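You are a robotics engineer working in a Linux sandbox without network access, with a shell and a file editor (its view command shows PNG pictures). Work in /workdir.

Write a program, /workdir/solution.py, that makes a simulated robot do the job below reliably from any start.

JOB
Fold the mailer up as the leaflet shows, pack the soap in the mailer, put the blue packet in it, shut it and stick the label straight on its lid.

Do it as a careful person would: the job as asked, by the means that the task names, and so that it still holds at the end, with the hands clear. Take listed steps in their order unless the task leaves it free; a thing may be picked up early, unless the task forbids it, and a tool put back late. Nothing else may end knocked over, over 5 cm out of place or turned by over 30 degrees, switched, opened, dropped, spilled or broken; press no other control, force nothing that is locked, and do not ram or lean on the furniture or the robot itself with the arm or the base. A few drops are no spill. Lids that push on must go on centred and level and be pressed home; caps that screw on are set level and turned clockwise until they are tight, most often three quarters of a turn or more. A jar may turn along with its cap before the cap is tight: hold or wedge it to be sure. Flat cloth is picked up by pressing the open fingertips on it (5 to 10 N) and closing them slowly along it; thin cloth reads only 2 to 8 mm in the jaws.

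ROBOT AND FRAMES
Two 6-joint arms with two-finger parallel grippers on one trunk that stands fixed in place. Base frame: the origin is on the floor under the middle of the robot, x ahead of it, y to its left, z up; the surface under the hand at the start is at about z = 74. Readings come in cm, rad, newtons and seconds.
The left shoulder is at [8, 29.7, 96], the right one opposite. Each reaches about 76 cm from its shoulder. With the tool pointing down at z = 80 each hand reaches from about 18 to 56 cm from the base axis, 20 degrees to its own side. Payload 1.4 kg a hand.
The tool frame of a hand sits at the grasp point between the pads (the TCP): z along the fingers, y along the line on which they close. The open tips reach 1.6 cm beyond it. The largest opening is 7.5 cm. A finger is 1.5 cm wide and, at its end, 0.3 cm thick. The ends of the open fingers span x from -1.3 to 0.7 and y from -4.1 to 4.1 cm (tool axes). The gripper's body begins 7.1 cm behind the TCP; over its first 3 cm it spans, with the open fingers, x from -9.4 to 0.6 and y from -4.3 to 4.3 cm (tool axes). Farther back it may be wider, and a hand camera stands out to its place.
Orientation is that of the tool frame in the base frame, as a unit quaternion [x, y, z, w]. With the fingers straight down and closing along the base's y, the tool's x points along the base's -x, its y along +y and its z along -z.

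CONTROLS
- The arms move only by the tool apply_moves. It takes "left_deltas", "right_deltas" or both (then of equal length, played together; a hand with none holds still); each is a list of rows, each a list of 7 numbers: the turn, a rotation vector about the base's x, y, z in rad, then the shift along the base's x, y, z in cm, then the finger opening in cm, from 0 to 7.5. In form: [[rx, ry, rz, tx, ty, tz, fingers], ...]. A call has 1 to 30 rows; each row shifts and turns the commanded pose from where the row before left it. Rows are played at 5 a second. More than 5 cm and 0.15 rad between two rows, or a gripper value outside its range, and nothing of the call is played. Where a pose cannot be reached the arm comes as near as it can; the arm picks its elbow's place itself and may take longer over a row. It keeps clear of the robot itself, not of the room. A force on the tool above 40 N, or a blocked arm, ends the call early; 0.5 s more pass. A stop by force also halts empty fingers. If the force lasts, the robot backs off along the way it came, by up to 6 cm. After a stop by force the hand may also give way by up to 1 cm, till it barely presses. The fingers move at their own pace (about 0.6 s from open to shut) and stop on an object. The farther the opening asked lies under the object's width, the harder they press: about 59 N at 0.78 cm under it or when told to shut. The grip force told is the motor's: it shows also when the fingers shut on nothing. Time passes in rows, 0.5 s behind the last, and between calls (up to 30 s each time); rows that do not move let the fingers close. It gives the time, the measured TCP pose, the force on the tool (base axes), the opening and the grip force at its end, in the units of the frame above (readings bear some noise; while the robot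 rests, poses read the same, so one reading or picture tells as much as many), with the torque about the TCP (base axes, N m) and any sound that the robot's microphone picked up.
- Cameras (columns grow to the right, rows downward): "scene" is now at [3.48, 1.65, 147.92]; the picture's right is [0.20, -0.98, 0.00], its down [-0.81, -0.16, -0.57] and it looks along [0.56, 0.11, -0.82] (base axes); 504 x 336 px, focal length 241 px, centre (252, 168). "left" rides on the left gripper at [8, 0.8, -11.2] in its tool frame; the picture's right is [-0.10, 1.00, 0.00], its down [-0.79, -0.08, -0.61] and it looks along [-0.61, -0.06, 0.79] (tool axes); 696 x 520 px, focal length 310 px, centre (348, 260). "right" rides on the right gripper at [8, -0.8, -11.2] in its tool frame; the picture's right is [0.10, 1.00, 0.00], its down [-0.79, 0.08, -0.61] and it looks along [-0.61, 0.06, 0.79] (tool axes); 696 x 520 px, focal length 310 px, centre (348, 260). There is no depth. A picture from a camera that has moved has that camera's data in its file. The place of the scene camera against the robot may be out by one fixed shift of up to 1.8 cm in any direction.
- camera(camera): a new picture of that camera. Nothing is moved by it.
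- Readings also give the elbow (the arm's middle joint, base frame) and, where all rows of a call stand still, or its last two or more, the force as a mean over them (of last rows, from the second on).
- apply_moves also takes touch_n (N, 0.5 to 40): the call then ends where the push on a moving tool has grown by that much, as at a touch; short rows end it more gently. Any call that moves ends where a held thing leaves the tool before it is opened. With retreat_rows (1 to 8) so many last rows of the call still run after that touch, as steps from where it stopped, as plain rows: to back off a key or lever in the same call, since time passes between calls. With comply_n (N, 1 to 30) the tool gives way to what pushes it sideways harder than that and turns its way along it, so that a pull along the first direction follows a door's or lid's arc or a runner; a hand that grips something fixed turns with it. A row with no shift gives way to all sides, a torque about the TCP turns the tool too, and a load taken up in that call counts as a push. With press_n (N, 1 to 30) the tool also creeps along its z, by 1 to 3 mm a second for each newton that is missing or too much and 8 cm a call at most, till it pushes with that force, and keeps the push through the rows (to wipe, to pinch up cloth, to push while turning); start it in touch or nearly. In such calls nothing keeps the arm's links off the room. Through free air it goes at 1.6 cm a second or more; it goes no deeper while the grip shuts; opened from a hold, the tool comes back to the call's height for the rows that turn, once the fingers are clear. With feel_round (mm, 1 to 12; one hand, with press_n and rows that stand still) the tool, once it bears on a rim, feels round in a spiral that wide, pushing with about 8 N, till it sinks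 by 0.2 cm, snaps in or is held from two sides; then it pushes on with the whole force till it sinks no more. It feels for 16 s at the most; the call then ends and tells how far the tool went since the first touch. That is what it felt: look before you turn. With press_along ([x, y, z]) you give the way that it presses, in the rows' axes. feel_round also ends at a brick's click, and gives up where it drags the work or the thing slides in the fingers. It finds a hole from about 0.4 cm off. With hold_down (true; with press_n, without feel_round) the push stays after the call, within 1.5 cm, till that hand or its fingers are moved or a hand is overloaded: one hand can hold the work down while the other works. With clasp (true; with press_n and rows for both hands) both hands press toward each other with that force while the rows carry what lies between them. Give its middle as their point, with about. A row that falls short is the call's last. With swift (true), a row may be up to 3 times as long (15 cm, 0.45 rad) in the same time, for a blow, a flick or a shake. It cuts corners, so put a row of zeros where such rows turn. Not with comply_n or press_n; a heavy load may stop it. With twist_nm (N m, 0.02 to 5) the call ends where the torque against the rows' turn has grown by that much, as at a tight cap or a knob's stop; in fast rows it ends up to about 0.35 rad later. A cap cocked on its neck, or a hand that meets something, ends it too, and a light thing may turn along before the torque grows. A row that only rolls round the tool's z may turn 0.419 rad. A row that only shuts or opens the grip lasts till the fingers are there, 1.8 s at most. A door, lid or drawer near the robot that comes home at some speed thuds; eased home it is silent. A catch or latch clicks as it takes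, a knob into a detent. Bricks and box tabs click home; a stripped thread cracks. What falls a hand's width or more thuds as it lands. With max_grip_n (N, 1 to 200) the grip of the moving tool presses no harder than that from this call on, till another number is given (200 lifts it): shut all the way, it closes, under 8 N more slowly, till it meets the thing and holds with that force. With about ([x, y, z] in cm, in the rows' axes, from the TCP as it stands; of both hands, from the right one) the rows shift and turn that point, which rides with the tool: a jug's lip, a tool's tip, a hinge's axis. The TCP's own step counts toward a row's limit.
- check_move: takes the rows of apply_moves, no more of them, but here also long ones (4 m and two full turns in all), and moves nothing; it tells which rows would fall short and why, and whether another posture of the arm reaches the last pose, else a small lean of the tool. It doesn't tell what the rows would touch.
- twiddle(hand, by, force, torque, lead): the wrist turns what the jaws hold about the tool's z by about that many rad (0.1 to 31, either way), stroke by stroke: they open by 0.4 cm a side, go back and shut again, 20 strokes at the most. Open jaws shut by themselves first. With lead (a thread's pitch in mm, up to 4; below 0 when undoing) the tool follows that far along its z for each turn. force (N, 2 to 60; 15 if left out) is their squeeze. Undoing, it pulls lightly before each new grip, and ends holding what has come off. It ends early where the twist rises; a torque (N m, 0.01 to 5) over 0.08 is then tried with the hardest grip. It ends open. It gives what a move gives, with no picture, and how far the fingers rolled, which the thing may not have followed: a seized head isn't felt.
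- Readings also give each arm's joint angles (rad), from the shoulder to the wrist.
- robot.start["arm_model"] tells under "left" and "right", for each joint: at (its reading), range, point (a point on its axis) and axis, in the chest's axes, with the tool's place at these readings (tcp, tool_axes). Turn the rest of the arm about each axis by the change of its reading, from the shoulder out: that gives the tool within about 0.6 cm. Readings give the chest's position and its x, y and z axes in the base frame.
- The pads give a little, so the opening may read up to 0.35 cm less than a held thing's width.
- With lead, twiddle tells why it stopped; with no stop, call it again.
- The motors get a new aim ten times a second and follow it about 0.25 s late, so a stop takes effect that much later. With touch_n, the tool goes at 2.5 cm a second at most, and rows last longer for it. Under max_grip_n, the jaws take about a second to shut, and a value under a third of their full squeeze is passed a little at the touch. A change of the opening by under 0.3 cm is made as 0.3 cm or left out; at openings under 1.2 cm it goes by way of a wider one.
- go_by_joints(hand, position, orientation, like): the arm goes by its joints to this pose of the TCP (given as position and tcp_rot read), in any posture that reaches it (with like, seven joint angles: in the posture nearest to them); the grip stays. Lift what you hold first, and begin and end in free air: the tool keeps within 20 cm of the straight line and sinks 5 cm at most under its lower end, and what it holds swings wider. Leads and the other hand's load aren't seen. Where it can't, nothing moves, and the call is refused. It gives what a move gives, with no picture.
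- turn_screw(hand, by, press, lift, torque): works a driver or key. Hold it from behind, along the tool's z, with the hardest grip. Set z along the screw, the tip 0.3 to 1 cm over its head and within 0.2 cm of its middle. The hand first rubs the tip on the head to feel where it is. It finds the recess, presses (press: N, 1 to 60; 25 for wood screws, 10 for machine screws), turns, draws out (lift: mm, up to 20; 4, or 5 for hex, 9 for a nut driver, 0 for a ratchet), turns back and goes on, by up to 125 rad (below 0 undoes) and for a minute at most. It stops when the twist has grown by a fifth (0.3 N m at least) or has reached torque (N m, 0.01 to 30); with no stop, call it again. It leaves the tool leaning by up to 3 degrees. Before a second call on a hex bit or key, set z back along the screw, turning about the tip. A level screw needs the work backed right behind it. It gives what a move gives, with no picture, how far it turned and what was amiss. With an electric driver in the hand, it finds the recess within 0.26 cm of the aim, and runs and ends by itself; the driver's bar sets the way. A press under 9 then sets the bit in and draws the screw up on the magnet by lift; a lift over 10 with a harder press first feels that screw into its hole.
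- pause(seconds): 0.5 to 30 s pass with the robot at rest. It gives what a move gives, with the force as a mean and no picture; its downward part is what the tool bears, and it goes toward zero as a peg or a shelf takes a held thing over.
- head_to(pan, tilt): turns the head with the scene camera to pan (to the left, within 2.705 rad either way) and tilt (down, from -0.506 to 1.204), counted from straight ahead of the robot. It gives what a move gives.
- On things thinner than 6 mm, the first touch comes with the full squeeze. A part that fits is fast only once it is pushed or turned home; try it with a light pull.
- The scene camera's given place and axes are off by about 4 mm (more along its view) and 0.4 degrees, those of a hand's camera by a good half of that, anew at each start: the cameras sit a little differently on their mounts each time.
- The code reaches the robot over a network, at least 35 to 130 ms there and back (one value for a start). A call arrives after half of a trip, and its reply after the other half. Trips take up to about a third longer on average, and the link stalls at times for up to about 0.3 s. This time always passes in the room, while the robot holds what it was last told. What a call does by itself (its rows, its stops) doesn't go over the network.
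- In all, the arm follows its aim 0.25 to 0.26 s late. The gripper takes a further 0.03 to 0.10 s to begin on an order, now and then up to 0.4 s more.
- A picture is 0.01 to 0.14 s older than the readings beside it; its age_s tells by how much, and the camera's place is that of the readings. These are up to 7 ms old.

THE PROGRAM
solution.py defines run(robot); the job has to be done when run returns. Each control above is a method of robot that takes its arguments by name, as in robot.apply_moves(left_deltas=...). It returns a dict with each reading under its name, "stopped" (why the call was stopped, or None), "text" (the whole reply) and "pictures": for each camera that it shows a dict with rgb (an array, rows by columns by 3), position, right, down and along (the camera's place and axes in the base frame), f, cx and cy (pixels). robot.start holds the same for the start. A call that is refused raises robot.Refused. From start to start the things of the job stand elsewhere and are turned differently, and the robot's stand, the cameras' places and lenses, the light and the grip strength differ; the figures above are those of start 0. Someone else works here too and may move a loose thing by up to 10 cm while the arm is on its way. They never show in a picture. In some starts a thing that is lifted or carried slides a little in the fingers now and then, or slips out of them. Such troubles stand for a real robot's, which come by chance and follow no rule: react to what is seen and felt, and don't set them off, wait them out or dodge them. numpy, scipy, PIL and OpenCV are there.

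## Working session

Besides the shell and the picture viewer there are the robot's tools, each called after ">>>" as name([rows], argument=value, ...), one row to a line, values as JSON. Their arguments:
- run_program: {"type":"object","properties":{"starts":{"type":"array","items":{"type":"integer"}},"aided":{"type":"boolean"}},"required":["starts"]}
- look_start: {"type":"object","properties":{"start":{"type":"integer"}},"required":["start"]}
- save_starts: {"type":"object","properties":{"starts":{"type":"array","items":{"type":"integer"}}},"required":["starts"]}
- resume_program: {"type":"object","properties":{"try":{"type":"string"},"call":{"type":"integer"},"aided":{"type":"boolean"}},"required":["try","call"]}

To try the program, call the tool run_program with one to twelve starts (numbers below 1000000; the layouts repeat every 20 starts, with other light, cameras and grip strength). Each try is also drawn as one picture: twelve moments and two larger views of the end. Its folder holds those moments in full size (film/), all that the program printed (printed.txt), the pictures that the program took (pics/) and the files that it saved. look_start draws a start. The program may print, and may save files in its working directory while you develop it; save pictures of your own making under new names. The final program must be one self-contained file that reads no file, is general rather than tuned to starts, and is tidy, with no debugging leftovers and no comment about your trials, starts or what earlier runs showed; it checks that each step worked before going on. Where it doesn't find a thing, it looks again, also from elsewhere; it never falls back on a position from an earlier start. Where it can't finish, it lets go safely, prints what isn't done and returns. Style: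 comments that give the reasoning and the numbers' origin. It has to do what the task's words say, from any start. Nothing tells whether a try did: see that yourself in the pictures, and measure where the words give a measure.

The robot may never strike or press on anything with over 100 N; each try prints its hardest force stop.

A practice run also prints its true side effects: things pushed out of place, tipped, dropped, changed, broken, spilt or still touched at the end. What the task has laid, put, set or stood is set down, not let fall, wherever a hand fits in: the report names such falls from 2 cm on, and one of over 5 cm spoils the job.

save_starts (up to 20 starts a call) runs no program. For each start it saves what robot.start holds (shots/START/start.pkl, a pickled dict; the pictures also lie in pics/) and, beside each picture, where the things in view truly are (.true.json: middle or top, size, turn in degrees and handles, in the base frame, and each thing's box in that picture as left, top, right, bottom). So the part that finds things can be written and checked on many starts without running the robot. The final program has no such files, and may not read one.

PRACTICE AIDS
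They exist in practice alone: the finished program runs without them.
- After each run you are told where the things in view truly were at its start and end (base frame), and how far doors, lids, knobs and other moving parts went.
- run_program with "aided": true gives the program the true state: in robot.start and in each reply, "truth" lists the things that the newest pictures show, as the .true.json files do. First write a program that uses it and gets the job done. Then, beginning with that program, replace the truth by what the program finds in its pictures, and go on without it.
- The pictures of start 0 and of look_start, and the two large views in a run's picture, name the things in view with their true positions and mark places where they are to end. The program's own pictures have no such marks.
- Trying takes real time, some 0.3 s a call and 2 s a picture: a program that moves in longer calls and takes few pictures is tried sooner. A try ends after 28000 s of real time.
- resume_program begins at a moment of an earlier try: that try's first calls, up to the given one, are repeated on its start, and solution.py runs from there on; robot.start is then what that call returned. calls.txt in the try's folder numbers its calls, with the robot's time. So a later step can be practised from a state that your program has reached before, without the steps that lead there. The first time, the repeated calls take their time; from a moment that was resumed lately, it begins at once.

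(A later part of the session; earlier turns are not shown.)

>>> run_program(starts=[40,42,46,47,48,50,52,53,55,57,58,59], aided=true)

```text
start 40: the program ran to its end; ended at 998 s after 574 calls; force stops 0; side effects: none; picture: runs/060_start40/film.png
truly, at the start (base frame, cm): mailer middle [51.2, 6.9, 74.1], turned 37.0 degrees; soap middle [44.0, 39.7, 74.9], turned 64.0 degrees; mailer inside top [51.0, 7.2, 74.3], turned 37.0 degrees; blue packet middle [59.2, 44.9, 74.8], turned 0.0 degrees; label middle [54.5, -24.5, 81.5], turned -110.0 degrees; mailer left inner wall middle [36.8, -3.8, 74.1], turned to -0.0 degrees (shut 90.0, open 0.0); mailer left wall top middle [39.2, -2.1, 74.1], turned to -0.0 degrees (shut 90.0, open 0.0); mailer left back ear middle [37.6, 6.3, 74.1], turned to 0.0 degrees (shut 90.0, open 0.0); mailer left outer wall middle [41.6, -0.3, 74.1], turned to -0.0 degrees (shut 90.0, open 0.0); mailer left lid wing middle [33.8, 13.3, 74.1], turned to 0.0 degrees (shut 90.0, open 0.0); mailer left front ear middle [46.8, -6.0, 74.1], turned to -0.0 degrees (shut 90.0, open 0.0); mailer back wall middle [46.5, 13.1, 74.1], turned to -0.0 degrees (shut 90.0, open 0.0); mailer lid middle [42.0, 19.3, 74.1], turned to -0.0 degrees (shut 90.0, open 0.0); mailer front wall middle [55.8, 0.6, 74.1], turned to 0.0 degrees (shut 90.0, open 0.0); folded red t-shirt middle [46.9, 65.5, 77.1], turned -89.0 degrees; mailer tuck flap middle [37.7, 25.1, 74.1], turned to -0.0 degrees (shut 90.0, open 0.0)
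truly, at the end (base frame, cm): label middle [40.9, 4.1, 79.4], turned -94.0 degrees; folded red t-shirt middle [46.9, 65.5, 77.1], turned -89.0 degrees; bottle cap middle [43.7, -70.5, 75.1], turned 90.0 degrees; folded red t-shirt middle [47.2, 66.0, 75.0], turned -91.0 degrees; refill bottle middle [52.7, -76.5, 80.9], turned 4.0 degrees; mailer left wall top middle [40.7, 15.0, 79.5], turned to 80.0 degrees (shut 90.0, open 0.0); mailer left outer wall middle [40.7, 15.3, 76.8], turned to 89.6 degrees (shut 90.0, open 0.0)
truly, parts that move: mailer left inner wall turns from 90 (shut) to 0 (open) degrees: -0 at the start, -0 to 110.3 on the way, 99.1 at the end; mailer left wall top turns from 90 (shut) to 0 (open) degrees: -0 at the start, -0 to 99.5 on the way, 80 at the end; mailer left back ear turns from 90 (shut) to 0 (open) degrees: 0 at the start, -1.1 to 136.8 on the way, 89.5 at the end; mailer left outer wall turns from 90 (shut) to 0 (open) degrees: -0 at the start, -0 to 90.5 on the way, 89.6 at the end; mailer left lid wing turns from 90 (shut) to 0 (open) degrees: 0 at the start, 0 to 140.8 on the way, 88.8 at the end; mailer left front ear turns from 90 (shut) to 0 (open) degrees: -0 at the start, -9.6 to 143.5 on the way, 89.4 at the end; mailer back wall turns from 90 (shut) to 0 (open) degrees: -0 at the start, -0 to 121.1 on the way, 91.2 at the end; mailer lid turns from 90 (shut) to 0 (open) degrees: -0 at the start, -5.7 to 91.5 on the way, 91.4 at the end

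start 42: the program ran to its end; ended at 259 s after 129 calls; force stops 0; side effects: none; picture: runs/060_start42/film.png
truly, at the start (base frame, cm): mailer middle [33.8, 5.0, 74.1], turned -72.0 degrees; soap middle [30.9, 49.6, 74.9], turned 72.0 degrees; mailer inside top [34.2, 5.1, 74.3], turned -72.0 degrees; blue packet middle [49.9, 28.8, 74.8], turned -59.0 degrees; label middle [52.3, -25.3, 81.5], turned -88.0 degrees; mailer right front ear middle [30.0, -8.0, 74.1], turned to -0.0 degrees (shut 90.0, open 0.0); mailer front wall middle [26.4, 2.6, 74.1], turned to 0.0 degrees (shut 90.0, open 0.0); mailer right outer wall middle [37.6, -6.4, 74.1], turned to -0.0 degrees (shut 90.0, open 0.0); mailer right wall top middle [38.5, -9.2, 74.1], turned to -0.0 degrees (shut 90.0, open 0.0); mailer right inner wall middle [39.4, -12.0, 74.1], turned to 0.0 degrees (shut 90.0, open 0.0); mailer left front ear middle [23.1, 13.3, 74.1], turned to -0.0 degrees (shut 90.0, open 0.0); mailer right back ear middle [44.6, -3.3, 74.1], turned to 0.0 degrees (shut 90.0, open 0.0); mailer back wall middle [41.3, 7.4, 74.1], turned to -0.0 degrees (shut 90.0, open 0.0); mailer left wall top middle [29.2, 19.3, 74.1], turned to -0.0 degrees (shut 90.0, open 0.0); mailer left inner wall middle [28.3, 22.0, 74.1], turned to -0.0 degrees (shut 90.0, open 0.0); mailer left outer wall middle [30.1, 16.4, 74.1], turned to -0.0 degrees (shut 90.0, open 0.0)
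truly, at the end (base frame, cm): mailer middle [33.8, 5.0, 74.1], turned -72.0 degrees; soap middle [30.9, 49.6, 74.9], turned 72.0 degrees; mailer inside top [34.2, 5.1, 74.3], turned -72.0 degrees; blue packet middle [49.9, 28.8, 74.8], turned -59.0 degrees; label middle [52.3, -25.3, 81.5], turned -88.0 degrees; bottle cap middle [38.7, -65.5, 75.1], turned 90.0 degrees; folded red t-shirt middle [41.9, 70.5, 77.1], turned -89.0 degrees; folded red t-shirt middle [42.2, 71.0, 75.0], turned -91.0 degrees; refill bottle middle [47.7, -71.5, 80.9], turned 4.0 degrees; mailer left inner wall middle [28.3, 22.0, 74.1], turned to -0.0 degrees (shut 90.0, open 0.0); mailer left wall top middle [29.2, 19.3, 74.1], turned to -0.0 degrees (shut 90.0, open 0.0); refill bottle middle [47.7, -80.0, 80.9], turned -90.0 degrees; refill bottle middle [56.2, -71.5, 80.9], turned 51.0 degrees; mailer left outer wall middle [30.1, 16.4, 74.1], turned to -0.0 degrees (shut 90.0, open 0.0); mailer left back ear middle [37.6, 18.1, 74.1], turned to 0.0 degrees (shut 90.0, open 0.0)
truly, parts that move: mailer right front ear turns from 90 (shut) to 0 (open) degrees: -0 at the start, -0 to -0 on the way, -0 at the end; mailer front wall turns from 90 (shut) to 0 (open) degrees: 0 at the start, 0 to 0 on the way, 0 at the end; mailer right outer wall turns from 90 (shut) to 0 (open) degrees: -0 at the start, -0 to -0 on the way, -0 at the end; mailer right wall top turns from 90 (shut) to 0 (open) degrees: -0 at the start, -0 to -0 on the way, -0 at the end; mailer right inner wall turns from 90 (shut) to 0 (open) degrees: 0 at the start, 0 to 0 on the way, 0 at the end; mailer left front ear turns from 90 (shut) to 0 (open) degrees: -0 at the start, -0 to -0 on the way, -0 at the end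; mailer right back ear turns from 90 (shut) to 0 (open) degrees: 0 at the start, 0 to 0 on the way, 0 at the end; mailer back wall turns from 90 (shut) to 0 (open) degrees: -0 at the start, -0 to -0 on the way, -0 at the end

start 46: the program ran to its end; ended at 1125 s after 662 calls; force stops 0; side effects: none; picture: runs/060_start46/film.png
truly, at the start (base frame, cm): mailer middle [41.2, -10.7, 74.1], turned 129.0 degrees; soap middle [40.1, 23.2, 74.9], turned -146.0 degrees; mailer inside top [40.9, -11.0, 74.3], turned 129.0 degrees; blue packet middle [48.3, 36.2, 74.8], turned -116.0 degrees; label middle [56.8, -36.5, 81.5], turned -129.0 degrees; mailer right inner wall middle [29.9, 3.1, 74.1], turned to 0.0 degrees (shut 90.0, open 0.0); mailer right wall top middle [31.7, 0.9, 74.1], turned to -0.0 degrees (shut 90.0, open 0.0); mailer right front ear middle [40.0, 2.8, 74.1], turned to -0.0 degrees (shut 90.0, open 0.0); mailer right outer wall middle [33.6, -1.4, 74.1], turned to -0.0 degrees (shut 90.0, open 0.0); mailer lid middle [29.2, -20.5, 74.1], turned to -0.0 degrees (shut 90.0, open 0.0); mailer back wall middle [35.1, -15.7, 74.1], turned to -0.0 degrees (shut 90.0, open 0.0); mailer right lid wing middle [22.8, -12.7, 74.1], turned to 0.0 degrees (shut 90.0, open 0.0); mailer right back ear middle [28.2, -6.9, 74.1], turned to 0.0 degrees (shut 90.0, open 0.0); mailer tuck flap middle [23.6, -25.1, 74.1], turned to -0.0 degrees (shut 90.0, open 0.0); mailer left lid wing middle [35.6, -28.4, 74.1], turned to 0.0 degrees (shut 90.0, open 0.0); mailer left back ear middle [42.3, -24.3, 74.1], turned to 0.0 degrees (shut 90.0, open 0.0)
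truly, at the end (base frame, cm): label middle [38.6, 3.4, 79.4], turned -94.0 degrees; folded red t-shirt middle [41.9, 55.5, 77.1], turned -89.0 degrees; folded red t-shirt middle [42.2, 55.9, 75.0], turned -91.0 degrees; bottle cap middle [38.7, -80.5, 75.1], turned 90.0 degrees; mailer left wall top middle [38.3, 14.4, 79.5], turned to 79.6 degrees (shut 90.0, open 0.0); label feeder middle [60.3, -39.3, 77.7], turned -128.0 degrees; mailer left outer wall middle [38.3, 14.7, 76.8], turned to 89.6 degrees (shut 90.0, open 0.0)
truly, parts that move: mailer right inner wall turns from 90 (shut) to 0 (open) degrees: 0 at the start, -0.1 to 109.8 on the way, 98.6 at the end; mailer right wall top turns from 90 (shut) to 0 (open) degrees: -0 at the start, -0.3 to 99 on the way, 80.5 at the end; mailer right front ear turns from 90 (shut) to 0 (open) degrees: -0 at the start, -12.8 to 139.5 on the way, 89.4 at the end; mailer right outer wall turns from 90 (shut) to 0 (open) degrees: -0 at the start, -0.1 to 90.5 on the way, 89.5 at the end; mailer lid turns from 90 (shut) to 0 (open) degrees: -0 at the start, -2.7 to 91.5 on the way, 91.3 at the end; mailer back wall turns from 90 (shut) to 0 (open) degrees: -0 at the start, -0 to 140.6 on the way, 91.2 at the end; mailer right lid wing turns from 90 (shut) to 0 (open) degrees: 0 at the start, 0 to 146.4 on the way, 88.8 at the end; mailer right back ear turns from 90 (shut) to 0 (open) degrees: 0 at the start, -9.3 to 139.5 on the way, 89.5 at the end

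start 47: the program ran to its end; ended at 892 s after 523 calls; force stops 0; side effects: none; picture: runs/060_start47/film.png
truly, at the start (base frame, cm): mailer middle [39.9, -0.3, 74.2], turned -70.0 degrees; soap middle [32.6, 39.2, 74.9], turned -1.0 degrees; mailer inside top [40.3, -0.2, 74.3], turned -70.0 degrees; blue packet middle [68.9, 31.7, 74.8], turned -19.0 degrees; label middle [52.2, -21.7, 81.5], turned -82.0 degrees; mailer front wall middle [32.6, -2.9, 74.2], turned to 0.0 degrees (shut 90.0, open 0.0); mailer right front ear middle [36.5, -13.5, 74.2], turned to -0.0 degrees (shut 90.0, open 0.0); mailer left inner wall middle [33.9, 16.5, 74.2], turned to 0.0 degrees (shut 90.0, open 0.0); mailer left wall top middle [34.9, 13.8, 74.2], turned to -0.0 degrees (shut 90.0, open 0.0); mailer right outer wall middle [44.0, -11.6, 74.1], turned to 0.0 degrees (shut 90.0, open 0.0); mailer left outer wall middle [35.9, 11.0, 74.2], turned to 0.0 degrees (shut 90.0, open 0.0); mailer right wall top middle [45.0, -14.4, 74.2], turned to -0.0 degrees (shut 90.0, open 0.0); mailer left back ear middle [43.3, 12.8, 74.2], turned to 0.0 degrees (shut 90.0, open 0.0); mailer left front ear middle [28.9, 7.7, 74.2], turned to 0.0 degrees (shut 90.0, open 0.0); mailer right inner wall middle [45.9, -17.1, 74.2], turned to -0.0 degrees (shut 90.0, open 0.0); mailer back wall middle [47.3, 2.3, 74.1], turned to 0.0 degrees (shut 90.0, open 0.0)
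truly, at the end (base frame, cm): label middle [41.1, 3.8, 79.4], turned -91.0 degrees; folded red t-shirt middle [46.9, 65.5, 77.1], turned -89.0 degrees; bottle cap middle [43.7, -70.5, 75.1], turned 90.0 degrees; folded red t-shirt middle [47.2, 66.0, 75.0], turned -91.0 degrees; refill bottle middle [52.7, -76.5, 80.9], turned 4.0 degrees; mailer left wall top middle [41.1, 14.8, 79.5], turned to 80.6 degrees (shut 90.0, open 0.0); mailer left outer wall middle [41.1, 15.1, 76.8], turned to 89.5 degrees (shut 90.0, open 0.0)
truly, parts that move: mailer front wall turns from 90 (shut) to 0 (open) degrees: 0 at the start, 0 to 142.5 on the way, 89.3 at the end; mailer right front ear turns from 90 (shut) to 0 (open) degrees: -0 at the start, -12.7 to 145.8 on the way, 89.4 at the end; mailer left inner wall turns from 90 (shut) to 0 (open) degrees: 0 at the start, 0 to 109.7 on the way, 98.5 at the end; mailer left wall top turns from 90 (shut) to 0 (open) degrees: -0 at the start, -0 to 99.4 on the way, 80.6 at the end; mailer right outer wall turns from 90 (shut) to 0 (open) degrees: 0 at the start, -0.1 to 90.5 on the way, 89.5 at the end; mailer left outer wall turns from 90 (shut) to 0 (open) degrees: 0 at the start, 0 to 90.5 on the way, 89.5 at the end; mailer right wall top turns from 90 (shut) to 0 (open) degrees: -0 at the start, -0.3 to 98.8 on the way, 81.7 at the end; mailer left back ear turns from 90 (shut) to 0 (open) degrees: 0 at the start, -1.1 to 135.3 on the way, 89.5 at the end

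start 48: the program ran to its end; ended at 1033 s after 531 calls; force stops 0; side effects: none; picture: runs/060_start48/film.png
truly, at the start (base frame, cm): mailer middle [33.2, -1.6, 74.1], turned 135.0 degrees; soap middle [35.6, 38.7, 74.9], turned -123.0 degrees; mailer inside top [32.9, -1.9, 74.3], turned 135.0 degrees; blue packet middle [47.4, 26.2, 74.8], turned -37.0 degrees; label middle [39.7, -30.1, 81.5], turned -97.0 degrees; mailer left back ear middle [35.6, -15.0, 74.1], turned to 0.0 degrees (shut 90.0, open 0.0); mailer back wall middle [27.6, -7.1, 74.1], turned to -0.0 degrees (shut 90.0, open 0.0); mailer left lid wing middle [29.2, -19.7, 74.1], turned to 0.0 degrees (shut 90.0, open 0.0); mailer lid middle [22.2, -12.5, 74.1], turned to -0.0 degrees (shut 90.0, open 0.0); mailer left outer wall middle [41.6, -10.2, 74.1], turned to -0.0 degrees (shut 90.0, open 0.0); mailer left wall top middle [43.7, -12.3, 74.1], turned to -0.0 degrees (shut 90.0, open 0.0); mailer left inner wall middle [45.8, -14.4, 74.1], turned to -0.0 degrees (shut 90.0, open 0.0); mailer left front ear middle [46.5, -4.2, 74.1], turned to -0.0 degrees (shut 90.0, open 0.0); mailer tuck flap middle [17.0, -17.6, 74.1], turned to -0.0 degrees (shut 90.0, open 0.0); mailer front wall middle [38.7, 3.8, 74.1], turned to 0.0 degrees (shut 90.0, open 0.0); mailer right back ear middle [19.9, 1.0, 74.1], turned to 0.0 degrees (shut 90.0, open 0.0)
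truly, at the end (base frame, cm): mailer middle [39.5, 3.8, 74.1], turned -91.0 degrees; soap middle [35.6, 38.7, 74.9], turned -123.0 degrees; mailer inside top [39.9, 3.8, 74.3], turned -91.0 degrees; blue packet middle [50.2, 40.3, 74.8], turned -135.0 degrees; label middle [39.7, -30.1, 81.5], turned -97.0 degrees; folded red t-shirt middle [36.9, 60.5, 77.1], turned -89.0 degrees; folded red t-shirt middle [37.2, 60.9, 75.0], turned -91.0 degrees; bottle cap middle [33.7, -75.5, 75.1], turned 90.0 degrees; label feeder middle [44.3, -30.7, 77.7], turned -97.0 degrees; refill bottle middle [42.7, -81.5, 80.9], turned 4.0 degrees; mailer left inner wall middle [39.7, 21.6, 74.2], turned to -0.0 degrees (shut 90.0, open 0.0); mailer left wall top middle [39.7, 18.7, 74.2], turned to -0.0 degrees (shut 90.0, open 0.0); refill bottle middle [51.2, -81.5, 80.9], turned 51.0 degrees
truly, parts that move: mailer left back ear turns from 90 (shut) to 0 (open) degrees: 0 at the start, -1.1 to 134.9 on the way, 78.8 at the end; mailer back wall turns from 90 (shut) to 0 (open) degrees: -0 at the start, -0 to 82.1 on the way, 74.4 at the end; mailer left lid wing turns from 90 (shut) to 0 (open) degrees: 0 at the start, 0 to 0.1 on the way, 0.1 at the end; mailer lid turns from 90 (shut) to 0 (open) degrees: -0 at the start, -0.9 to 16.7 on the way, 2.5 at the end; mailer left outer wall turns from 90 (shut) to 0 (open) degrees: -0 at the start, -0 to 1.1 on the way, 0.4 at the end; mailer left wall top turns from 90 (shut) to 0 (open) degrees: -0 at the start, -0 to -0 on the way, -0 at the end; mailer left inner wall turns from 90 (shut) to 0 (open) degrees: -0 at the start, -0 to -0 on the way, -0 at the end; mailer left front ear turns from 90 (shut) to 0 (open) degrees: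 -0 at the start, -11.6 to 145.4 on the way, 85.5 at the end

start 50: the program ran to its end; ended at 781 s after 457 calls; force stops 1, the hardest at 40 N; side effects: none; picture: runs/060_start50/film.png
truly, at the start (base frame, cm): mailer middle [27.3, -8.6, 74.1], turned -91.0 degrees; soap middle [46.9, 10.6, 74.9], turned 84.0 degrees; mailer inside top [27.7, -8.6, 74.3], turned -91.0 degrees; blue packet middle [37.5, 18.0, 74.8], turned -68.0 degrees; label middle [44.8, -46.1, 81.5], turned -84.0 degrees; mailer left outer wall middle [27.5, 3.4, 74.1], turned to -0.0 degrees (shut 90.0, open 0.0); mailer left wall top middle [27.6, 6.4, 74.1], turned to -0.0 degrees (shut 90.0, open 0.0); mailer left inner wall middle [27.7, 9.3, 74.1], turned to 0.0 degrees (shut 90.0, open 0.0); mailer right back ear middle [34.7, -19.9, 74.1], turned to 0.0 degrees (shut 90.0, open 0.0); mailer left front ear middle [19.9, 2.8, 74.1], turned to -0.0 degrees (shut 90.0, open 0.0); mailer right wall top middle [26.9, -23.5, 74.1], turned to 0.0 degrees (shut 90.0, open 0.0); mailer right outer wall middle [27.0, -20.5, 74.1], turned to -0.0 degrees (shut 90.0, open 0.0); mailer left back ear middle [35.2, 2.5, 74.1], turned to 0.0 degrees (shut 90.0, open 0.0); mailer right inner wall middle [26.9, -26.4, 74.1], turned to 0.0 degrees (shut 90.0, open 0.0); mailer right lid wing middle [42.6, -19.0, 74.1], turned to 0.0 degrees (shut 90.0, open 0.0); mailer front wall middle [19.5, -8.4, 74.1], turned to -0.0 degrees (shut 90.0, open 0.0)
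truly, at the end (base frame, cm): mailer middle [38.1, 3.6, 74.1], turned -89.0 degrees; soap middle [38.2, 6.3, 75.2], turned 90.0 degrees; mailer inside top [38.5, 3.6, 74.3], turned -89.0 degrees; blue packet middle [28.6, 35.2, 74.8], turned -21.0 degrees; label middle [44.8, -46.1, 81.5], turned -84.0 degrees; folded red t-shirt middle [41.9, 50.5, 77.1], turned -89.0 degrees; folded red t-shirt middle [42.2, 50.9, 75.0], turned -91.0 degrees; label feeder middle [49.3, -45.6, 77.7], turned -84.0 degrees
truly, parts that move: mailer left outer wall turns from 90 (shut) to 0 (open) degrees: -0 at the start, -0 to 90.5 on the way, 89.5 at the end; mailer left wall top turns from 90 (shut) to 0 (open) degrees: -0 at the start, -0.1 to 99.4 on the way, 80.3 at the end; mailer left inner wall turns from 90 (shut) to 0 (open) degrees: 0 at the start, -0.1 to 110.4 on the way, 98.8 at the end; mailer right back ear turns from 90 (shut) to 0 (open) degrees: 0 at the start, -8.2 to 140.1 on the way, 89.4 at the end; mailer left front ear turns from 90 (shut) to 0 (open) degrees: -0 at the start, -10.5 to 142.1 on the way, 89.4 at the end; mailer right wall top turns from 90 (shut) to 0 (open) degrees: 0 at the start, -0.3 to 98.4 on the way, 81.6 at the end; mailer right outer wall turns from 90 (shut) to 0 (open) degrees: -0 at the start, -0 to 90.5 on the way, 89.5 at the end; mailer left back ear turns from 90 (shut) to 0 (open) degrees: 0 at the start, -1.1 to 136.9 on the way, 89.4 at the end

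start 52: the program ran to its end; ended at 150 s after 82 calls; force stops 0; side effects: none; picture: runs/060_start52/film.png
truly, at the start (base frame, cm): mailer middle [48.4, -17.4, 74.1], turned -16.0 degrees; soap middle [32.8, 33.6, 74.9], turned -144.0 degrees; mailer inside top [48.5, -17.0, 74.3], turned -16.0 degrees; blue packet middle [30.4, 2.0, 74.8], turned -117.0 degrees; label middle [53.7, -37.1, 81.5], turned -79.0 degrees; mailer left inner wall middle [31.2, -12.4, 74.1], turned to -0.0 degrees (shut 90.0, open 0.0); mailer left wall top middle [34.0, -13.2, 74.1], turned to -0.0 degrees (shut 90.0, open 0.0); mailer left front ear middle [35.5, -21.6, 74.1], turned to -0.0 degrees (shut 90.0, open 0.0); mailer left outer wall middle [36.9, -14.0, 74.1], turned to -0.0 degrees (shut 90.0, open 0.0); mailer left lid wing middle [43.0, 0.3, 74.1], turned to 0.0 degrees (shut 90.0, open 0.0); mailer left back ear middle [39.8, -6.9, 74.1], turned to 0.0 degrees (shut 90.0, open 0.0); mailer front wall middle [46.2, -24.8, 74.1], turned to 0.0 degrees (shut 90.0, open 0.0); mailer back wall middle [50.6, -9.9, 74.1], turned to -0.0 degrees (shut 90.0, open 0.0); mailer lid middle [52.7, -2.5, 74.1], turned to -0.0 degrees (shut 90.0, open 0.0); mailer tuck flap middle [54.8, 4.4, 74.1], turned to -0.0 degrees (shut 90.0, open 0.0); mailer right front ear middle [57.1, -27.9, 74.1], turned to -0.0 degrees (shut 90.0, open 0.0)
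truly, at the end (base frame, cm): mailer middle [48.4, -17.4, 74.1], turned -16.0 degrees; soap middle [32.2, 39.1, 74.9], turned -179.0 degrees; mailer inside top [48.5, -17.0, 74.3], turned -16.0 degrees; blue packet middle [50.1, 38.6, 74.8], turned -179.0 degrees; label middle [53.7, -37.1, 81.5], turned -79.0 degrees; folded red t-shirt middle [46.9, 55.5, 77.1], turned -89.0 degrees; folded red t-shirt middle [47.2, 55.9, 75.0], turned -91.0 degrees; mailer left front ear middle [35.5, -21.6, 74.1], turned to -0.0 degrees (shut 90.0, open 0.0); bottle cap middle [43.7, -80.5, 75.1], turned 90.0 degrees; mailer front wall middle [46.2, -24.8, 74.1], turned to 0.0 degrees (shut 90.0, open 0.0); label feeder middle [58.2, -36.2, 77.7], turned -79.0 degrees
truly, parts that move: mailer left inner wall turns from 90 (shut) to 0 (open) degrees: -0 at the start, -0 to -0 on the way, -0 at the end; mailer left wall top turns from 90 (shut) to 0 (open) degrees: -0 at the start, -0 to -0 on the way, -0 at the end; mailer left front ear turns from 90 (shut) to 0 (open) degrees: -0 at the start, -0 to -0 on the way, -0 at the end; mailer left outer wall turns from 90 (shut) to 0 (open) degrees: -0 at the start, -0 to -0 on the way, -0 at the end; mailer left lid wing turns from 90 (shut) to 0 (open) degrees: 0 at the start, 0 to 0 on the way, 0 at the end; mailer left back ear turns from 90 (shut) to 0 (open) degrees: 0 at the start, 0 to 0 on the way, 0 at the end; mailer front wall turns from 90 (shut) to 0 (open) degrees: 0 at the start, 0 to 0 on the way, 0 at the end; mailer back wall turns from 90 (shut) to 0 (open) degrees: -0 at the start, -0 to -0 on the way, -0 at the end

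start 53: the program ran to its end; ended at 263 s after 130 calls; force stops 0; side effects: none; picture: runs/060_start53/film.png
truly, at the start (base frame, cm): mailer middle [37.9, 12.6, 74.1], turned -71.0 degrees; soap middle [28.6, 44.7, 74.9], turned -161.0 degrees; mailer inside top [38.2, 12.8, 74.3], turned -71.0 degrees; blue packet middle [45.7, 39.8, 74.8], turned -179.0 degrees; label middle [32.6, -28.8, 81.5], turned -79.0 degrees; mailer right front ear middle [34.3, -0.5, 74.1], turned to -0.0 degrees (shut 90.0, open 0.0); mailer front wall middle [30.5, 10.1, 74.1], turned to 0.0 degrees (shut 90.0, open 0.0); mailer right outer wall middle [41.8, 1.3, 74.1], turned to -0.0 degrees (shut 90.0, open 0.0); mailer right wall top middle [42.8, -1.5, 74.1], turned to -0.0 degrees (shut 90.0, open 0.0); mailer right inner wall middle [43.8, -4.3, 74.1], turned to 0.0 degrees (shut 90.0, open 0.0); mailer left inner wall middle [31.9, 29.5, 74.1], turned to -0.0 degrees (shut 90.0, open 0.0); mailer left wall top middle [32.9, 26.8, 74.1], turned to -0.0 degrees (shut 90.0, open 0.0); mailer left outer wall middle [33.9, 23.9, 74.1], turned to -0.0 degrees (shut 90.0, open 0.0); mailer left front ear middle [26.9, 20.7, 74.1], turned to -0.0 degrees (shut 90.0, open 0.0); mailer left back ear middle [41.4, 25.7, 74.1], turned to 0.0 degrees (shut 90.0, open 0.0); mailer right back ear middle [48.8, 4.6, 74.1], turned to 0.0 degrees (shut 90.0, open 0.0)
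truly, at the end (base frame, cm): mailer middle [34.1, 6.2, 74.1], turned -59.0 degrees; soap middle [28.6, 44.7, 74.9], turned -161.0 degrees; mailer inside top [34.5, 6.4, 74.3], turned -59.0 degrees; blue packet middle [45.7, 39.8, 74.8], turned -179.0 degrees; label middle [32.6, -28.8, 81.5], turned -79.0 degrees; bottle cap middle [38.7, -65.5, 75.1], turned 90.0 degrees; folded red t-shirt middle [41.9, 70.5, 77.1], turned -89.0 degrees; label feeder middle [37.1, -27.9, 77.7], turned -79.0 degrees; folded red t-shirt middle [42.2, 70.9, 75.0], turned -91.0 degrees; refill bottle middle [47.7, -71.5, 80.9], turned 4.0 degrees; mailer left inner wall middle [24.9, 21.5, 74.2], turned to -0.0 degrees (shut 90.0, open 0.0); mailer left wall top middle [26.4, 19.0, 74.2], turned to -0.0 degrees (shut 90.0, open 0.0); mailer left back ear middle [34.9, 19.7, 74.2], turned to 0.0 degrees (shut 90.0, open 0.0); refill bottle middle [47.7, -80.0, 80.9], turned -90.0 degrees; mailer left lid wing middle [42.2, 22.8, 74.2], turned to -0.0 degrees (shut 90.0, open 0.0); mailer left outer wall middle [27.9, 16.4, 74.2], turned to 0.1 degrees (shut 90.0, open 0.0)
truly, parts that move: mailer right front ear turns from 90 (shut) to 0 (open) degrees: -0 at the start, -0 to -0 on the way, 0 at the end; mailer front wall turns from 90 (shut) to 0 (open) degrees: 0 at the start, 0 to 0 on the way, 0 at the end; mailer right outer wall turns from 90 (shut) to 0 (open) degrees: -0 at the start, -0 to -0 on the way, 0 at the end; mailer right wall top turns from 90 (shut) to 0 (open) degrees: -0 at the start, -0 to -0 on the way, 0 at the end; mailer right inner wall turns from 90 (shut) to 0 (open) degrees: 0 at the start, 0 to 0 on the way, -0 at the end; mailer left inner wall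 turns from 90 (shut) to 0 (open) degrees: -0 at the start, -0 to -0 on the way, -0 at the end; mailer left wall top turns from 90 (shut) to 0 (open) degrees: -0 at the start, -0 to -0 on the way, -0 at the end; mailer left outer wall turns from 90 (shut) to 0 (open) degrees: -0 at the start, -0 to 0.1 on the way, 0.1 at the end

start 55: the program ran to its end; ended at 1002 s after 601 calls; force stops 0; side effects: none; picture: runs/060_start55/film.png
truly, at the start (base frame, cm): mailer middle [32.3, -1.2, 74.1], turned -81.0 degrees; soap middle [47.5, 18.3, 74.9], turned -152.0 degrees; mailer inside top [32.7, -1.1, 74.3], turned -81.0 degrees; blue packet middle [36.8, 23.0, 74.8], turned 12.0 degrees; label middle [42.2, -24.4, 81.5], turned -113.0 degrees; mailer right outer wall middle [34.3, -13.0, 74.1], turned to -0.0 degrees (shut 90.0, open 0.0); mailer right front ear middle [26.6, -13.5, 74.1], turned to -0.0 degrees (shut 90.0, open 0.0); mailer right wall top middle [34.7, -15.9, 74.1], turned to -0.0 degrees (shut 90.0, open 0.0); mailer right inner wall middle [35.2, -18.8, 74.1], turned to 0.0 degrees (shut 90.0, open 0.0); mailer right back ear middle [41.7, -11.0, 74.1], turned to 0.0 degrees (shut 90.0, open 0.0); mailer front wall middle [24.6, -2.4, 74.1], turned to 0.0 degrees (shut 90.0, open 0.0); mailer back wall middle [40.0, 0.1, 74.1], turned to -0.0 degrees (shut 90.0, open 0.0); mailer left inner wall middle [29.3, 16.5, 74.1], turned to -0.0 degrees (shut 90.0, open 0.0); mailer left wall top middle [29.8, 13.6, 74.1], turned to -0.0 degrees (shut 90.0, open 0.0); mailer left outer wall middle [30.3, 10.7, 74.1], turned to -0.0 degrees (shut 90.0, open 0.0); mailer left front ear middle [22.9, 8.7, 74.1], turned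 to -0.0 degrees (shut 90.0, open 0.0)
truly, at the end (base frame, cm): label middle [40.5, 3.7, 79.4], turned -93.0 degrees; folded red t-shirt middle [36.9, 60.5, 77.1], turned -89.0 degrees; folded red t-shirt middle [37.2, 61.0, 75.0], turned -91.0 degrees; bottle cap middle [33.7, -75.5, 75.1], turned 90.0 degrees; refill bottle middle [42.7, -81.5, 80.9], turned 4.0 degrees; label feeder middle [46.4, -26.2, 77.7], turned -113.0 degrees; mailer left wall top middle [40.1, 15.1, 79.5], turned to 79.7 degrees (shut 90.0, open 0.0); refill bottle middle [51.2, -81.5, 80.9], turned 51.0 degrees; mailer left outer wall middle [40.1, 15.4, 76.8], turned to 89.6 degrees (shut 90.0, open 0.0)
truly, parts that move: mailer right outer wall turns from 90 (shut) to 0 (open) degrees: -0 at the start, -0 to 90.5 on the way, 89.5 at the end; mailer right front ear turns from 90 (shut) to 0 (open) degrees: -0 at the start, -9.7 to 140.9 on the way, 89.4 at the end; mailer right wall top turns from 90 (shut) to 0 (open) degrees: -0 at the start, -0.3 to 98.4 on the way, 81.4 at the end; mailer right inner wall turns from 90 (shut) to 0 (open) degrees: 0 at the start, -0.1 to 109.8 on the way, 97.7 at the end; mailer right back ear turns from 90 (shut) to 0 (open) degrees: 0 at the start, -8 to 141 on the way, 89.5 at the end; mailer front wall turns from 90 (shut) to 0 (open) degrees: 0 at the start, 0 to 141.1 on the way, 89.3 at the end; mailer back wall turns from 90 (shut) to 0 (open) degrees: -0 at the start, -0 to 140 on the way, 91.2 at the end; mailer left inner wall turns from 90 (shut) to 0 (open) degrees: -0 at the start, -0 to 108.6 on the way, 99.4 at the end

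start 57: the program ran to its end; ended at 990 s after 547 calls; force stops 0; side effects: pk label is still touched; picture: runs/060_start57/film.png
truly, at the start (base frame, cm): mailer middle [29.0, 12.2, 74.1], turned -71.0 degrees; soap middle [48.9, 42.1, 74.9], turned -27.0 degrees; mailer inside top [29.4, 12.4, 74.3], turned -71.0 degrees; blue packet middle [38.9, 35.6, 74.8], turned -82.0 degrees; label middle [36.7, -18.1, 81.5], turned -58.0 degrees; mailer right front ear middle [25.4, -0.8, 74.1], turned to -0.0 degrees (shut 90.0, open 0.0); mailer right wall top middle [33.8, -1.9, 74.1], turned to -0.0 degrees (shut 90.0, open 0.0); mailer right outer wall middle [32.9, 0.9, 74.1], turned to -0.0 degrees (shut 90.0, open 0.0); mailer right inner wall middle [34.8, -4.7, 74.1], turned to 0.0 degrees (shut 90.0, open 0.0); mailer front wall middle [21.7, 9.8, 74.1], turned to 0.0 degrees (shut 90.0, open 0.0); mailer right back ear middle [39.9, 4.1, 74.1], turned to 0.0 degrees (shut 90.0, open 0.0); label feeder middle [40.6, -15.7, 77.7], turned -58.0 degrees; mailer left inner wall middle [23.3, 29.2, 74.1], turned to -0.0 degrees (shut 90.0, open 0.0); mailer back wall middle [36.4, 14.8, 74.1], turned to -0.0 degrees (shut 90.0, open 0.0); mailer left back ear middle [32.7, 25.3, 74.1], turned to 0.0 degrees (shut 90.0, open 0.0); mailer left wall top middle [24.2, 26.4, 74.1], turned to -0.0 degrees (shut 90.0, open 0.0)
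truly, at the end (base frame, cm): mailer inside top [37.0, 11.2, 74.3], turned -90.0 degrees; label middle [23.8, -52.2, 92.6], turned 130.0 degrees; bottle cap middle [33.7, -65.5, 75.1], turned 90.0 degrees; folded red t-shirt middle [36.9, 70.5, 77.1], turned -89.0 degrees; folded red t-shirt middle [37.2, 70.9, 75.0], turned -91.0 degrees; refill bottle middle [42.7, -71.5, 80.9], turned 4.0 degrees; refill bottle middle [51.2, -71.5, 80.9], turned 51.0 degrees; mailer left wall top middle [36.6, 20.2, 79.5], turned to 79.7 degrees (shut 90.0, open 0.0); refill bottle middle [42.7, -80.0, 80.9], turned -90.0 degrees; mailer left outer wall middle [36.6, 20.5, 76.8], turned to 89.6 degrees (shut 90.0, open 0.0); mailer left inner wall middle [36.6, 19.8, 77.0], turned to 99.4 degrees (shut 90.0, open 0.0); mailer left lid wing middle [36.6, 19.4, 77.3], turned to 88.8 degrees (shut 90.0, open 0.0); refill bottle middle [51.2, -80.0, 80.9], turned -43.0 degrees; label feeder middle [40.6, -15.7, 77.7], turned -58.0 degrees
truly, parts that move: mailer right front ear turns from 90 (shut) to 0 (open) degrees: -0 at the start, -10.9 to 140.4 on the way, 89.4 at the end; mailer right wall top turns from 90 (shut) to 0 (open) degrees: -0 at the start, -0.4 to 95.7 on the way, 80.5 at the end; mailer right outer wall turns from 90 (shut) to 0 (open) degrees: -0 at the start, -0.1 to 90.5 on the way, 89.5 at the end; mailer right inner wall turns from 90 (shut) to 0 (open) degrees: 0 at the start, -0.2 to 110.6 on the way, 98.6 at the end; mailer front wall turns from 90 (shut) to 0 (open) degrees: 0 at the start, 0 to 141.6 on the way, 89.3 at the end; mailer right back ear turns from 90 (shut) to 0 (open) degrees: 0 at the start, -7.7 to 138.1 on the way, 89.5 at the end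; mailer left inner wall turns from 90 (shut) to 0 (open) degrees: -0 at the start, -0 to 110.1 on the way, 99.4 at the end; mailer back wall turns from 90 (shut) to 0 (open) degrees: -0 at the start, -0 to 91.4 on the way, 91.1 at the end

start 58: the program ran to its end; ended at 715 s after 404 calls; force stops 0; side effects: none; picture: runs/060_start58/film.png
truly, at the start (base frame, cm): mailer middle [35.2, -0.6, 74.1], turned -115.0 degrees; soap middle [28.8, 42.2, 74.9], turned 43.0 degrees; mailer inside top [35.5, -0.8, 74.3], turned -115.0 degrees; blue packet middle [44.0, 26.9, 74.8], turned 45.0 degrees; label middle [40.4, -26.1, 81.5], turned -108.0 degrees; mailer right front ear middle [23.4, -7.5, 74.1], turned to -0.0 degrees (shut 90.0, open 0.0); mailer front wall middle [28.1, 2.7, 74.1], turned to 0.0 degrees (shut 90.0, open 0.0); mailer right outer wall middle [30.0, -11.5, 74.1], turned to -0.0 degrees (shut 90.0, open 0.0); mailer right wall top middle [28.7, -14.2, 74.1], turned to -0.0 degrees (shut 90.0, open 0.0); mailer right inner wall middle [27.5, -16.8, 74.1], turned to 0.0 degrees (shut 90.0, open 0.0); mailer left front ear middle [33.1, 12.8, 74.1], turned to -0.0 degrees (shut 90.0, open 0.0); mailer right back ear middle [37.3, -14.1, 74.1], turned to 0.0 degrees (shut 90.0, open 0.0); mailer back wall middle [42.2, -4.0, 74.1], turned to -0.0 degrees (shut 90.0, open 0.0); mailer left outer wall middle [40.3, 10.2, 74.1], turned to -0.0 degrees (shut 90.0, open 0.0); mailer left wall top middle [41.6, 12.9, 74.1], turned to -0.0 degrees (shut 90.0, open 0.0); mailer left inner wall middle [42.8, 15.5, 74.1], turned to -0.0 degrees (shut 90.0, open 0.0)
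truly, at the end (base frame, cm): mailer middle [38.7, 4.3, 74.1], turned -89.0 degrees; soap middle [39.2, 6.6, 75.2], turned -88.0 degrees; mailer inside top [39.1, 4.3, 74.3], turned -89.0 degrees; blue packet middle [50.6, 46.9, 74.8], turned 35.0 degrees; label middle [40.4, -26.1, 81.5], turned -108.0 degrees; folded red t-shirt middle [36.9, 65.5, 77.1], turned -89.0 degrees; folded red t-shirt middle [37.2, 65.9, 75.0], turned -91.0 degrees; bottle cap middle [33.7, -70.5, 75.1], turned 90.0 degrees; refill bottle middle [42.7, -76.5, 80.9], turned 4.0 degrees; label feeder middle [44.7, -27.5, 77.7], turned -108.0 degrees; refill bottle middle [51.2, -76.5, 80.9], turned 51.0 degrees; refill bottle middle [42.7, -85.0, 80.9], turned -90.0 degrees
truly, parts that move: mailer right front ear turns from 90 (shut) to 0 (open) degrees: -0 at the start, -10.4 to 137.9 on the way, 89.4 at the end; mailer front wall turns from 90 (shut) to 0 (open) degrees: 0 at the start, 0 to 141.4 on the way, 89.3 at the end; mailer right outer wall turns from 90 (shut) to 0 (open) degrees: -0 at the start, -0 to 90.5 on the way, 89.5 at the end; mailer right wall top turns from 90 (shut) to 0 (open) degrees: -0 at the start, -0.3 to 97.9 on the way, 80 at the end; mailer right inner wall turns from 90 (shut) to 0 (open) degrees: 0 at the start, -0.1 to 110 on the way, 99.1 at the end; mailer left front ear turns from 90 (shut) to 0 (open) degrees: -0 at the start, -10.4 to 146 on the way, 89.4 at the end; mailer right back ear turns from 90 (shut) to 0 (open) degrees: 0 at the start, -8 to 140.6 on the way, 89.4 at the end; mailer back wall turns from 90 (shut) to 0 (open) degrees: -0 at the start, -0 to 138 on the way, 89.3 at the end

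start 59: the program ran to its end; ended at 1020 s after 600 calls; force stops 1, the hardest at 49 N; side effects: none; picture: runs/060_start59/film.png
truly, at the start (base frame, cm): mailer middle [37.3, -0.3, 74.1], turned -142.0 degrees; soap middle [53.5, 24.1, 74.9], turned 136.0 degrees; mailer inside top [37.6, -0.7, 74.3], turned -142.0 degrees; blue packet middle [31.6, 21.1, 74.8], turned 125.0 degrees; label middle [33.5, -31.4, 81.5], turned -70.0 degrees; mailer right back ear middle [33.1, -13.3, 74.1], turned to 0.0 degrees (shut 90.0, open 0.0); mailer right outer wall middle [27.8, -7.7, 74.1], turned to -0.0 degrees (shut 90.0, open 0.0); mailer right wall top middle [25.5, -9.5, 74.1], turned to -0.0 degrees (shut 90.0, open 0.0); mailer left front ear middle [41.5, 12.6, 74.1], turned to -0.0 degrees (shut 90.0, open 0.0); mailer right inner wall middle [23.2, -11.3, 74.1], turned to 0.0 degrees (shut 90.0, open 0.0); mailer right lid wing middle [38.8, -18.8, 74.1], turned to 0.0 degrees (shut 90.0, open 0.0); mailer back wall middle [42.1, -6.5, 74.1], turned to -0.0 degrees (shut 90.0, open 0.0); mailer right front ear middle [23.8, -1.1, 74.1], turned to -0.0 degrees (shut 90.0, open 0.0); mailer front wall middle [32.6, 5.8, 74.1], turned to 0.0 degrees (shut 90.0, open 0.0); mailer lid middle [46.8, -12.6, 74.1], turned to -0.0 degrees (shut 90.0, open 0.0); label feeder middle [37.8, -29.9, 77.7], turned -70.0 degrees
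truly, at the end (base frame, cm): label middle [36.0, 3.3, 79.4], turned -108.0 degrees; folded red t-shirt middle [41.9, 60.5, 77.1], turned -89.0 degrees; folded red t-shirt middle [42.2, 61.0, 75.0], turned -91.0 degrees; label feeder middle [37.8, -29.9, 77.7], turned -70.0 degrees; bottle cap middle [38.7, -75.5, 75.1], turned 90.0 degrees; refill bottle middle [47.7, -81.5, 80.9], turned 4.0 degrees; mailer left wall top middle [39.1, 14.0, 79.5], turned to 80.4 degrees (shut 90.0, open 0.0); mailer left outer wall middle [39.1, 14.3, 76.8], turned to 89.5 degrees (shut 90.0, open 0.0); mailer left inner wall middle [38.9, 13.6, 77.0], turned to 98.7 degrees (shut 90.0, open 0.0)
truly, parts that move: mailer right back ear turns from 90 (shut) to 0 (open) degrees: 0 at the start, -6.7 to 140.4 on the way, 89.5 at the end; mailer right outer wall turns from 90 (shut) to 0 (open) degrees: -0 at the start, -0 to 90.5 on the way, 89.6 at the end; mailer right wall top turns from 90 (shut) to 0 (open) degrees: -0 at the start, -0.2 to 98 on the way, 79.9 at the end; mailer left front ear turns from 90 (shut) to 0 (open) degrees: -0 at the start, -13.9 to 144 on the way, 89.4 at the end; mailer right inner wall turns from 90 (shut) to 0 (open) degrees: 0 at the start, -0.1 to 110.9 on the way, 99.2 at the end; mailer right lid wing turns from 90 (shut) to 0 (open) degrees: 0 at the start, 0 to 143.5 on the way, 88.8 at the end; mailer back wall turns from 90 (shut) to 0 (open) degrees: -0 at the start, -0 to 120.3 on the way, 91.2 at the end; mailer right front ear turns from 90 (shut) to 0 (open) degrees: -0 at the start, -13.9 to 141.5 on the way, 89.4 at the end
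```

```bash
cd /workdir; cp -r dev/lib dev/lib_060; dev/sm 60 150
```

```text
== runs/060_start40
!! TROUBLE 9 the packet does not go in ['<lambda>', 'pack'] x=40.3 y=3.7 yaw=-89.6 back=89 be+=90 be-=90 front=88 fe+=90 fe-=90 inner+=98 inner-=100 r
END 997.4 real 2164
== runs/060_start42
!! TROUBLE 0 the feeder is not in sight ['survey', 'look_for'] x=33.8 y=5.0 yaw=-72.1
GAVE UP
== runs/060_start46
   !! right trunk -1.7 calibrate:10 follow
!! TROUBLE 2 the lid did not come up ['fold_front', 'lift_lid'] x=33.5 y=4.6 yaw=-61.4
!! TROUBLE 3 a place is out of the left hand's reach ['fold_back', 'approach', 'travel'] x=34.7 y=4.4 yaw=-98.0 back=24 front=84 tilt=24 z=2.1
END 1124.6 real 2356
== runs/060_start47
END 891.2 real 1944
== runs/060_start48
!! TROUBLE 2 the blank does not follow the hands ['fold_front', 'lift_lid', 'slide_blank'] x=28.5 y=6.3 yaw=-159.2
!! TROUBLE 2 the lid did not come up ['fold_front', 'lift_lid'] x=32.2 y=2.8 yaw=-58.7
!! TROUBLE 5 the front ear did not stay folded ['<lambda>', 'fold_ears', 'fold_flap'] x=40.1 y=3.9 yaw=-89.1 back=76 be+=82 be-=79 front=85 fe+=83 fe-
!! TROUBLE 5 the front ear did not stay folded ['<lambda>', 'fold_ears', 'fold_flap'] x=39.8 y=3.9 yaw=-89.1 back=76 be+=82 be-=79 front=85 fe+=83 fe-
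!! TROUBLE 5 the front ear did not stay folded ['<lambda>', 'fold_ears', 'fold_flap'] x=39.8 y=3.9 yaw=-89.1 back=76 be+=82 be-=79 front=85 fe+=85 fe-
GAVE UP
== runs/060_start50
!! TROUBLE 9 the packet was missed ['<lambda>', 'pack', 'pick_up'] x=37.8 y=3.6 yaw=-89.0 back=88 be+=90 be-=90 front=88 fe+=90 fe-=90 inner+=99 inner
!! TROUBLE 9 the packet slipped out of the fingers ['<lambda>', 'pack', 'set_down'] x=37.8 y=3.6 yaw=-89.0 back=88 be+=90 be-=90 front=88 fe+=90 fe-=9
!! TROUBLE 9 the packet was missed ['<lambda>', 'pack', 'pick_up'] x=37.8 y=3.6 yaw=-89.0 back=88 be+=90 be-=90 front=88 fe+=90 fe-=90 inner+=99 inner
GAVE UP
== runs/060_start52
!! TROUBLE 2 the blank is out of reach ['fold_front', 'lift_lid', 'slide_blank'] x=48.4 y=-17.4 yaw=-16.0
GAVE UP
== runs/060_start53
!! TROUBLE 2 the lid did not come up ['fold_front', 'lift_lid'] x=33.8 y=6.3 yaw=-56.8
!! TROUBLE 2 the lid did not come up ['fold_front', 'lift_lid'] x=33.8 y=6.3 yaw=-59.0
GAVE UP
== runs/060_start55
!! TROUBLE 10 the wing did not stay folded ['fold_flaps', 'fold_flap'] x=38.8 y=4.1 yaw=-91.9 back=89 be+=90 be-=90 front=88 fe+=90 fe-=90 inner+=98 i
END 1001.3 real 2132
== runs/060_start57
   !! right thing 1 -0.3 fold_flap:8 move
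   !! right thing 1 -0.0 raise_side:9 approach
!! TROUBLE 9 the packet does not go in ['<lambda>', 'pack'] x=40.1 y=5.8 yaw=-85.7 back=88 be+=90 be-=90 front=88 fe+=90 fe-=90 inner+=99 inner-=100 l
!! TROUBLE 13 no free way for the left hand ['lay_label', 'travel', 'route'] x=39.5 y=10.7 yaw=-89.9 back=91 be+=90 be-=90 front=90 fe+=90 fe-=90 inne
!! TROUBLE 13 the feeder is not in sight ['lay_label', 'peel_label', 'look_for'] x=36.6 y=11.2 yaw=-89.9 back=91 be+=90 be-=90 front=90 fe+=90 fe-=90 
GAVE UP
== runs/060_start58
   !! right feeder -0.2 drag:22 follow
!! TROUBLE 9 the packet was missed ['<lambda>', 'pack', 'pick_up'] x=38.7 y=4.4 yaw=-89.0 back=89 be+=90 be-=90 front=88 fe+=90 fe-=90 inner+=100 inne
GAVE UP
== runs/060_start59
   !! right feeder -0.2 peel_label:27 move
!! TROUBLE 13 the right hand was stopped ['lay_label', 'peel_label', 'move'] x=40.5 y=5.4 yaw=-89.6 back=91 be+=90 be-=90 front=89 fe+=90 fe-=90 inner
   !! right feeder -0.2 peel_label:27 move
END 1019.5 real 2088
```

```bash
cd /workdir && dev/lg 50 9-9 130 60 | grep -v "SEE\|None" | cut -c1-130; dev/lg 58 9-9 130 60 | grep -v "SEE\|None" | head -7; dev/lg 40 9-9 130 60 | grep -v "SEE\|None\|FIND" | head -34
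```

```text
STEP 9 packing the blue packet call 403 t=690 real=1437
   FIND goods packet 407s 0.71 [26.  44.1 45. ] |
   FIND goods packet 409l 0.72 [24.9 44.  45. ] |
   FIND goods packet 411l 0.63 [24.9 44.1 44.5] |
714 pick_up:24 follow L F0,1,4 g4.73 | packet=24.1,43.8,74.9,45,1
!! TROUBLE 9 the packet was missed ['<lambda>', 'pack', 'pick_up'] x=37.8 y=3.6 yaw=-89.0 back=88 be+=90 be-=90 front=88 fe+=90 fe
STEP 9 packing the blue packet call 419 t=722 real=1476
   FIND goods packet 422s 0.74 [25.5 43.7 45. ] |
   FIND goods packet 424l 0.7 [24.5 43.5 43.5] |
   FIND goods packet 426l 0.57 [24.2 43.7 37. ] |
   FIND goods packet 428l 0.74 [24.4 43.6 42.5] |
   FIND goods packet 430l 0.65 [24.4 43.7 43. ] |
738 pick_up:24 follow L g5.98 | packet=24,43.8,74.9,42,1
739 pick_up:28 go L g5.98 | packet=24.8,43.6,78.1,42,1
   TEXT stopped in row 17 (left hand): the held thing left the tool; the comma
752 pack:9 travel L | packet=29.4,34.7,74.8,-19,0
!! TROUBLE 9 the packet slipped out of the fingers ['<lambda>', 'pack', 'set_down'] x=37.8 y=3.6 yaw=-89.0 back=88 be+=90 be-=90 f
STEP 9 packing the blue packet call 444 t=761 real=1522
   FIND goods packet 447s 0.67 [ 30.9  34.7 158. ] |
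   FIND goods packet 449l 0.88 [ 30.1  34.9 160. ] |
   FIND goods packet 451l 0.87 [ 30.   34.9 160.5] |
   TEXT stops so far: 1, the hardest at 40 N
   TEXT stopped in row 1 (left hand): the force on the tool passed its limit at 40 N (the readings are from after the stop); the c
773 pick_up:24 follow L g3.67 | packet=28.7,35.1,74.8,-20,0
!! TROUBLE 9 the packet was missed ['<lambda>', 'pack', 'pick_up'] x=37.8 y=3.6 yaw=-89.0 back=88 be+=90 be-=90 front=88 fe+=90 fe
   TEXT stops so far: 1, the hardest at 40 N
   TEXT stops so far: 1, the hardest at 40 N
   TEXT stops so far: 1, the hardest at 40 N
GAVE UP
STEP 9 packing the blue packet call 363 t=634 real=1364
   FIND goods packet 368s 0.69 [45.1 41.5 47.5] |
   FIND goods packet 370l 0.83 [44.2 42.  45. ] |
   FIND goods packet 372l 0.84 [44.2 42.  45. ] |
661 pick_up:24 follow L g2.01 | packet=45.5,43.3,74.8,44,0
!! TROUBLE 9 the packet was missed ['<lambda>', 'pack', 'pick_up'] x=38.7 y=4.4 yaw=-89.0 back=89 be+=90 be-=90 front=88 fe+=90 fe
STEP 9 packing the blue packet call 379 t=667 real=1401
STEP 9 packing the blue packet call 334 t=609 real=1313
637 pick_up:24 follow L g6.0 |
638 pick_up:28 go L e-0.1,0.0,-0.4 g6.0 | packet=58.6,44.9,78,0,0
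647 pack:9 travel L g5.96 | packet=38.7,-0.3,82.7,0,4
649 pack:12 travel L g5.96 |
650 set_down:3 settle L g5.96 | packet=39.8,-0.4,80.5,2,4
650 set_down:3 settle L g5.96 |
653 set_down:7 feel L g5.96 | packet=39.9,-0.3,77,2,10
654 set_down:7 feel L g5.96 | packet=39.9,-0.2,76.8,2,14
655 set_down:7 feel L g5.96 | packet=39.9,-0.2,76.7,2,22
656 set_down:7 feel L g5.96 | packet=40,-0.2,76.6,2,26
658 set_down:7 feel L g5.96 | packet=40,-0.2,76.4,1,32
659 set_down:7 feel L g5.96 |
660 set_down:12 go L g5.96 | packet=40,-0.1,80.6,1,32
661 pack:14 go L g5.96 | packet=38.6,-0.2,82.9,1,32
662 pack:12 travel L g5.96 |
663 set_down:3 settle L g5.96 | packet=40,-0.3,80.9,3,32
666 set_down:7 feel L g5.96 | packet=40,-0.1,76.4,3,33
667 set_down:7 feel L g5.96 |
668 set_down:12 go L g5.96 | packet=40.1,-0.3,80.6,3,32
669 pack:14 go L g5.96 | packet=38.9,-0.2,82.8,3,32
671 pack:12 travel L g5.96 |
672 set_down:3 settle L g5.96 | packet=40.1,-0.3,81,3,32
673 set_down:3 settle L g5.96 |
673 set_down:3 settle L g5.96 |
676 set_down:7 feel L g5.96 | x=40.3 packet=40.2,-0.2,76.4,3,32
677 set_down:7 feel L g5.96 |
678 set_down:12 go L g5.96 | packet=40.4,-0.3,80.6,3,32
680 pack:14 go L g5.96 | packet=38.9,-0.2,82.8,3,32
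!! TROUBLE 9 the packet does not go in ['<lambda>', 'pack'] x=40.3 y=3.7 yaw=-89.6 back=89 be+=90 be-=90 front=88 fe+=90 fe-=90 in
684 let_go:5 feel L g5.96 | x=39.8 rim+=82 packet=39.2,-0.2,76.4,3,32
684 let_go:5 feel L g5.96 |
686 let_go:7 follow L F3,-2,4 | x=39.2 lid=-6 wing+=-4 soap=40.3,5.6,75.2,-86,0
689 let_go:11 follow L | lid=-1 wing+=-2
```

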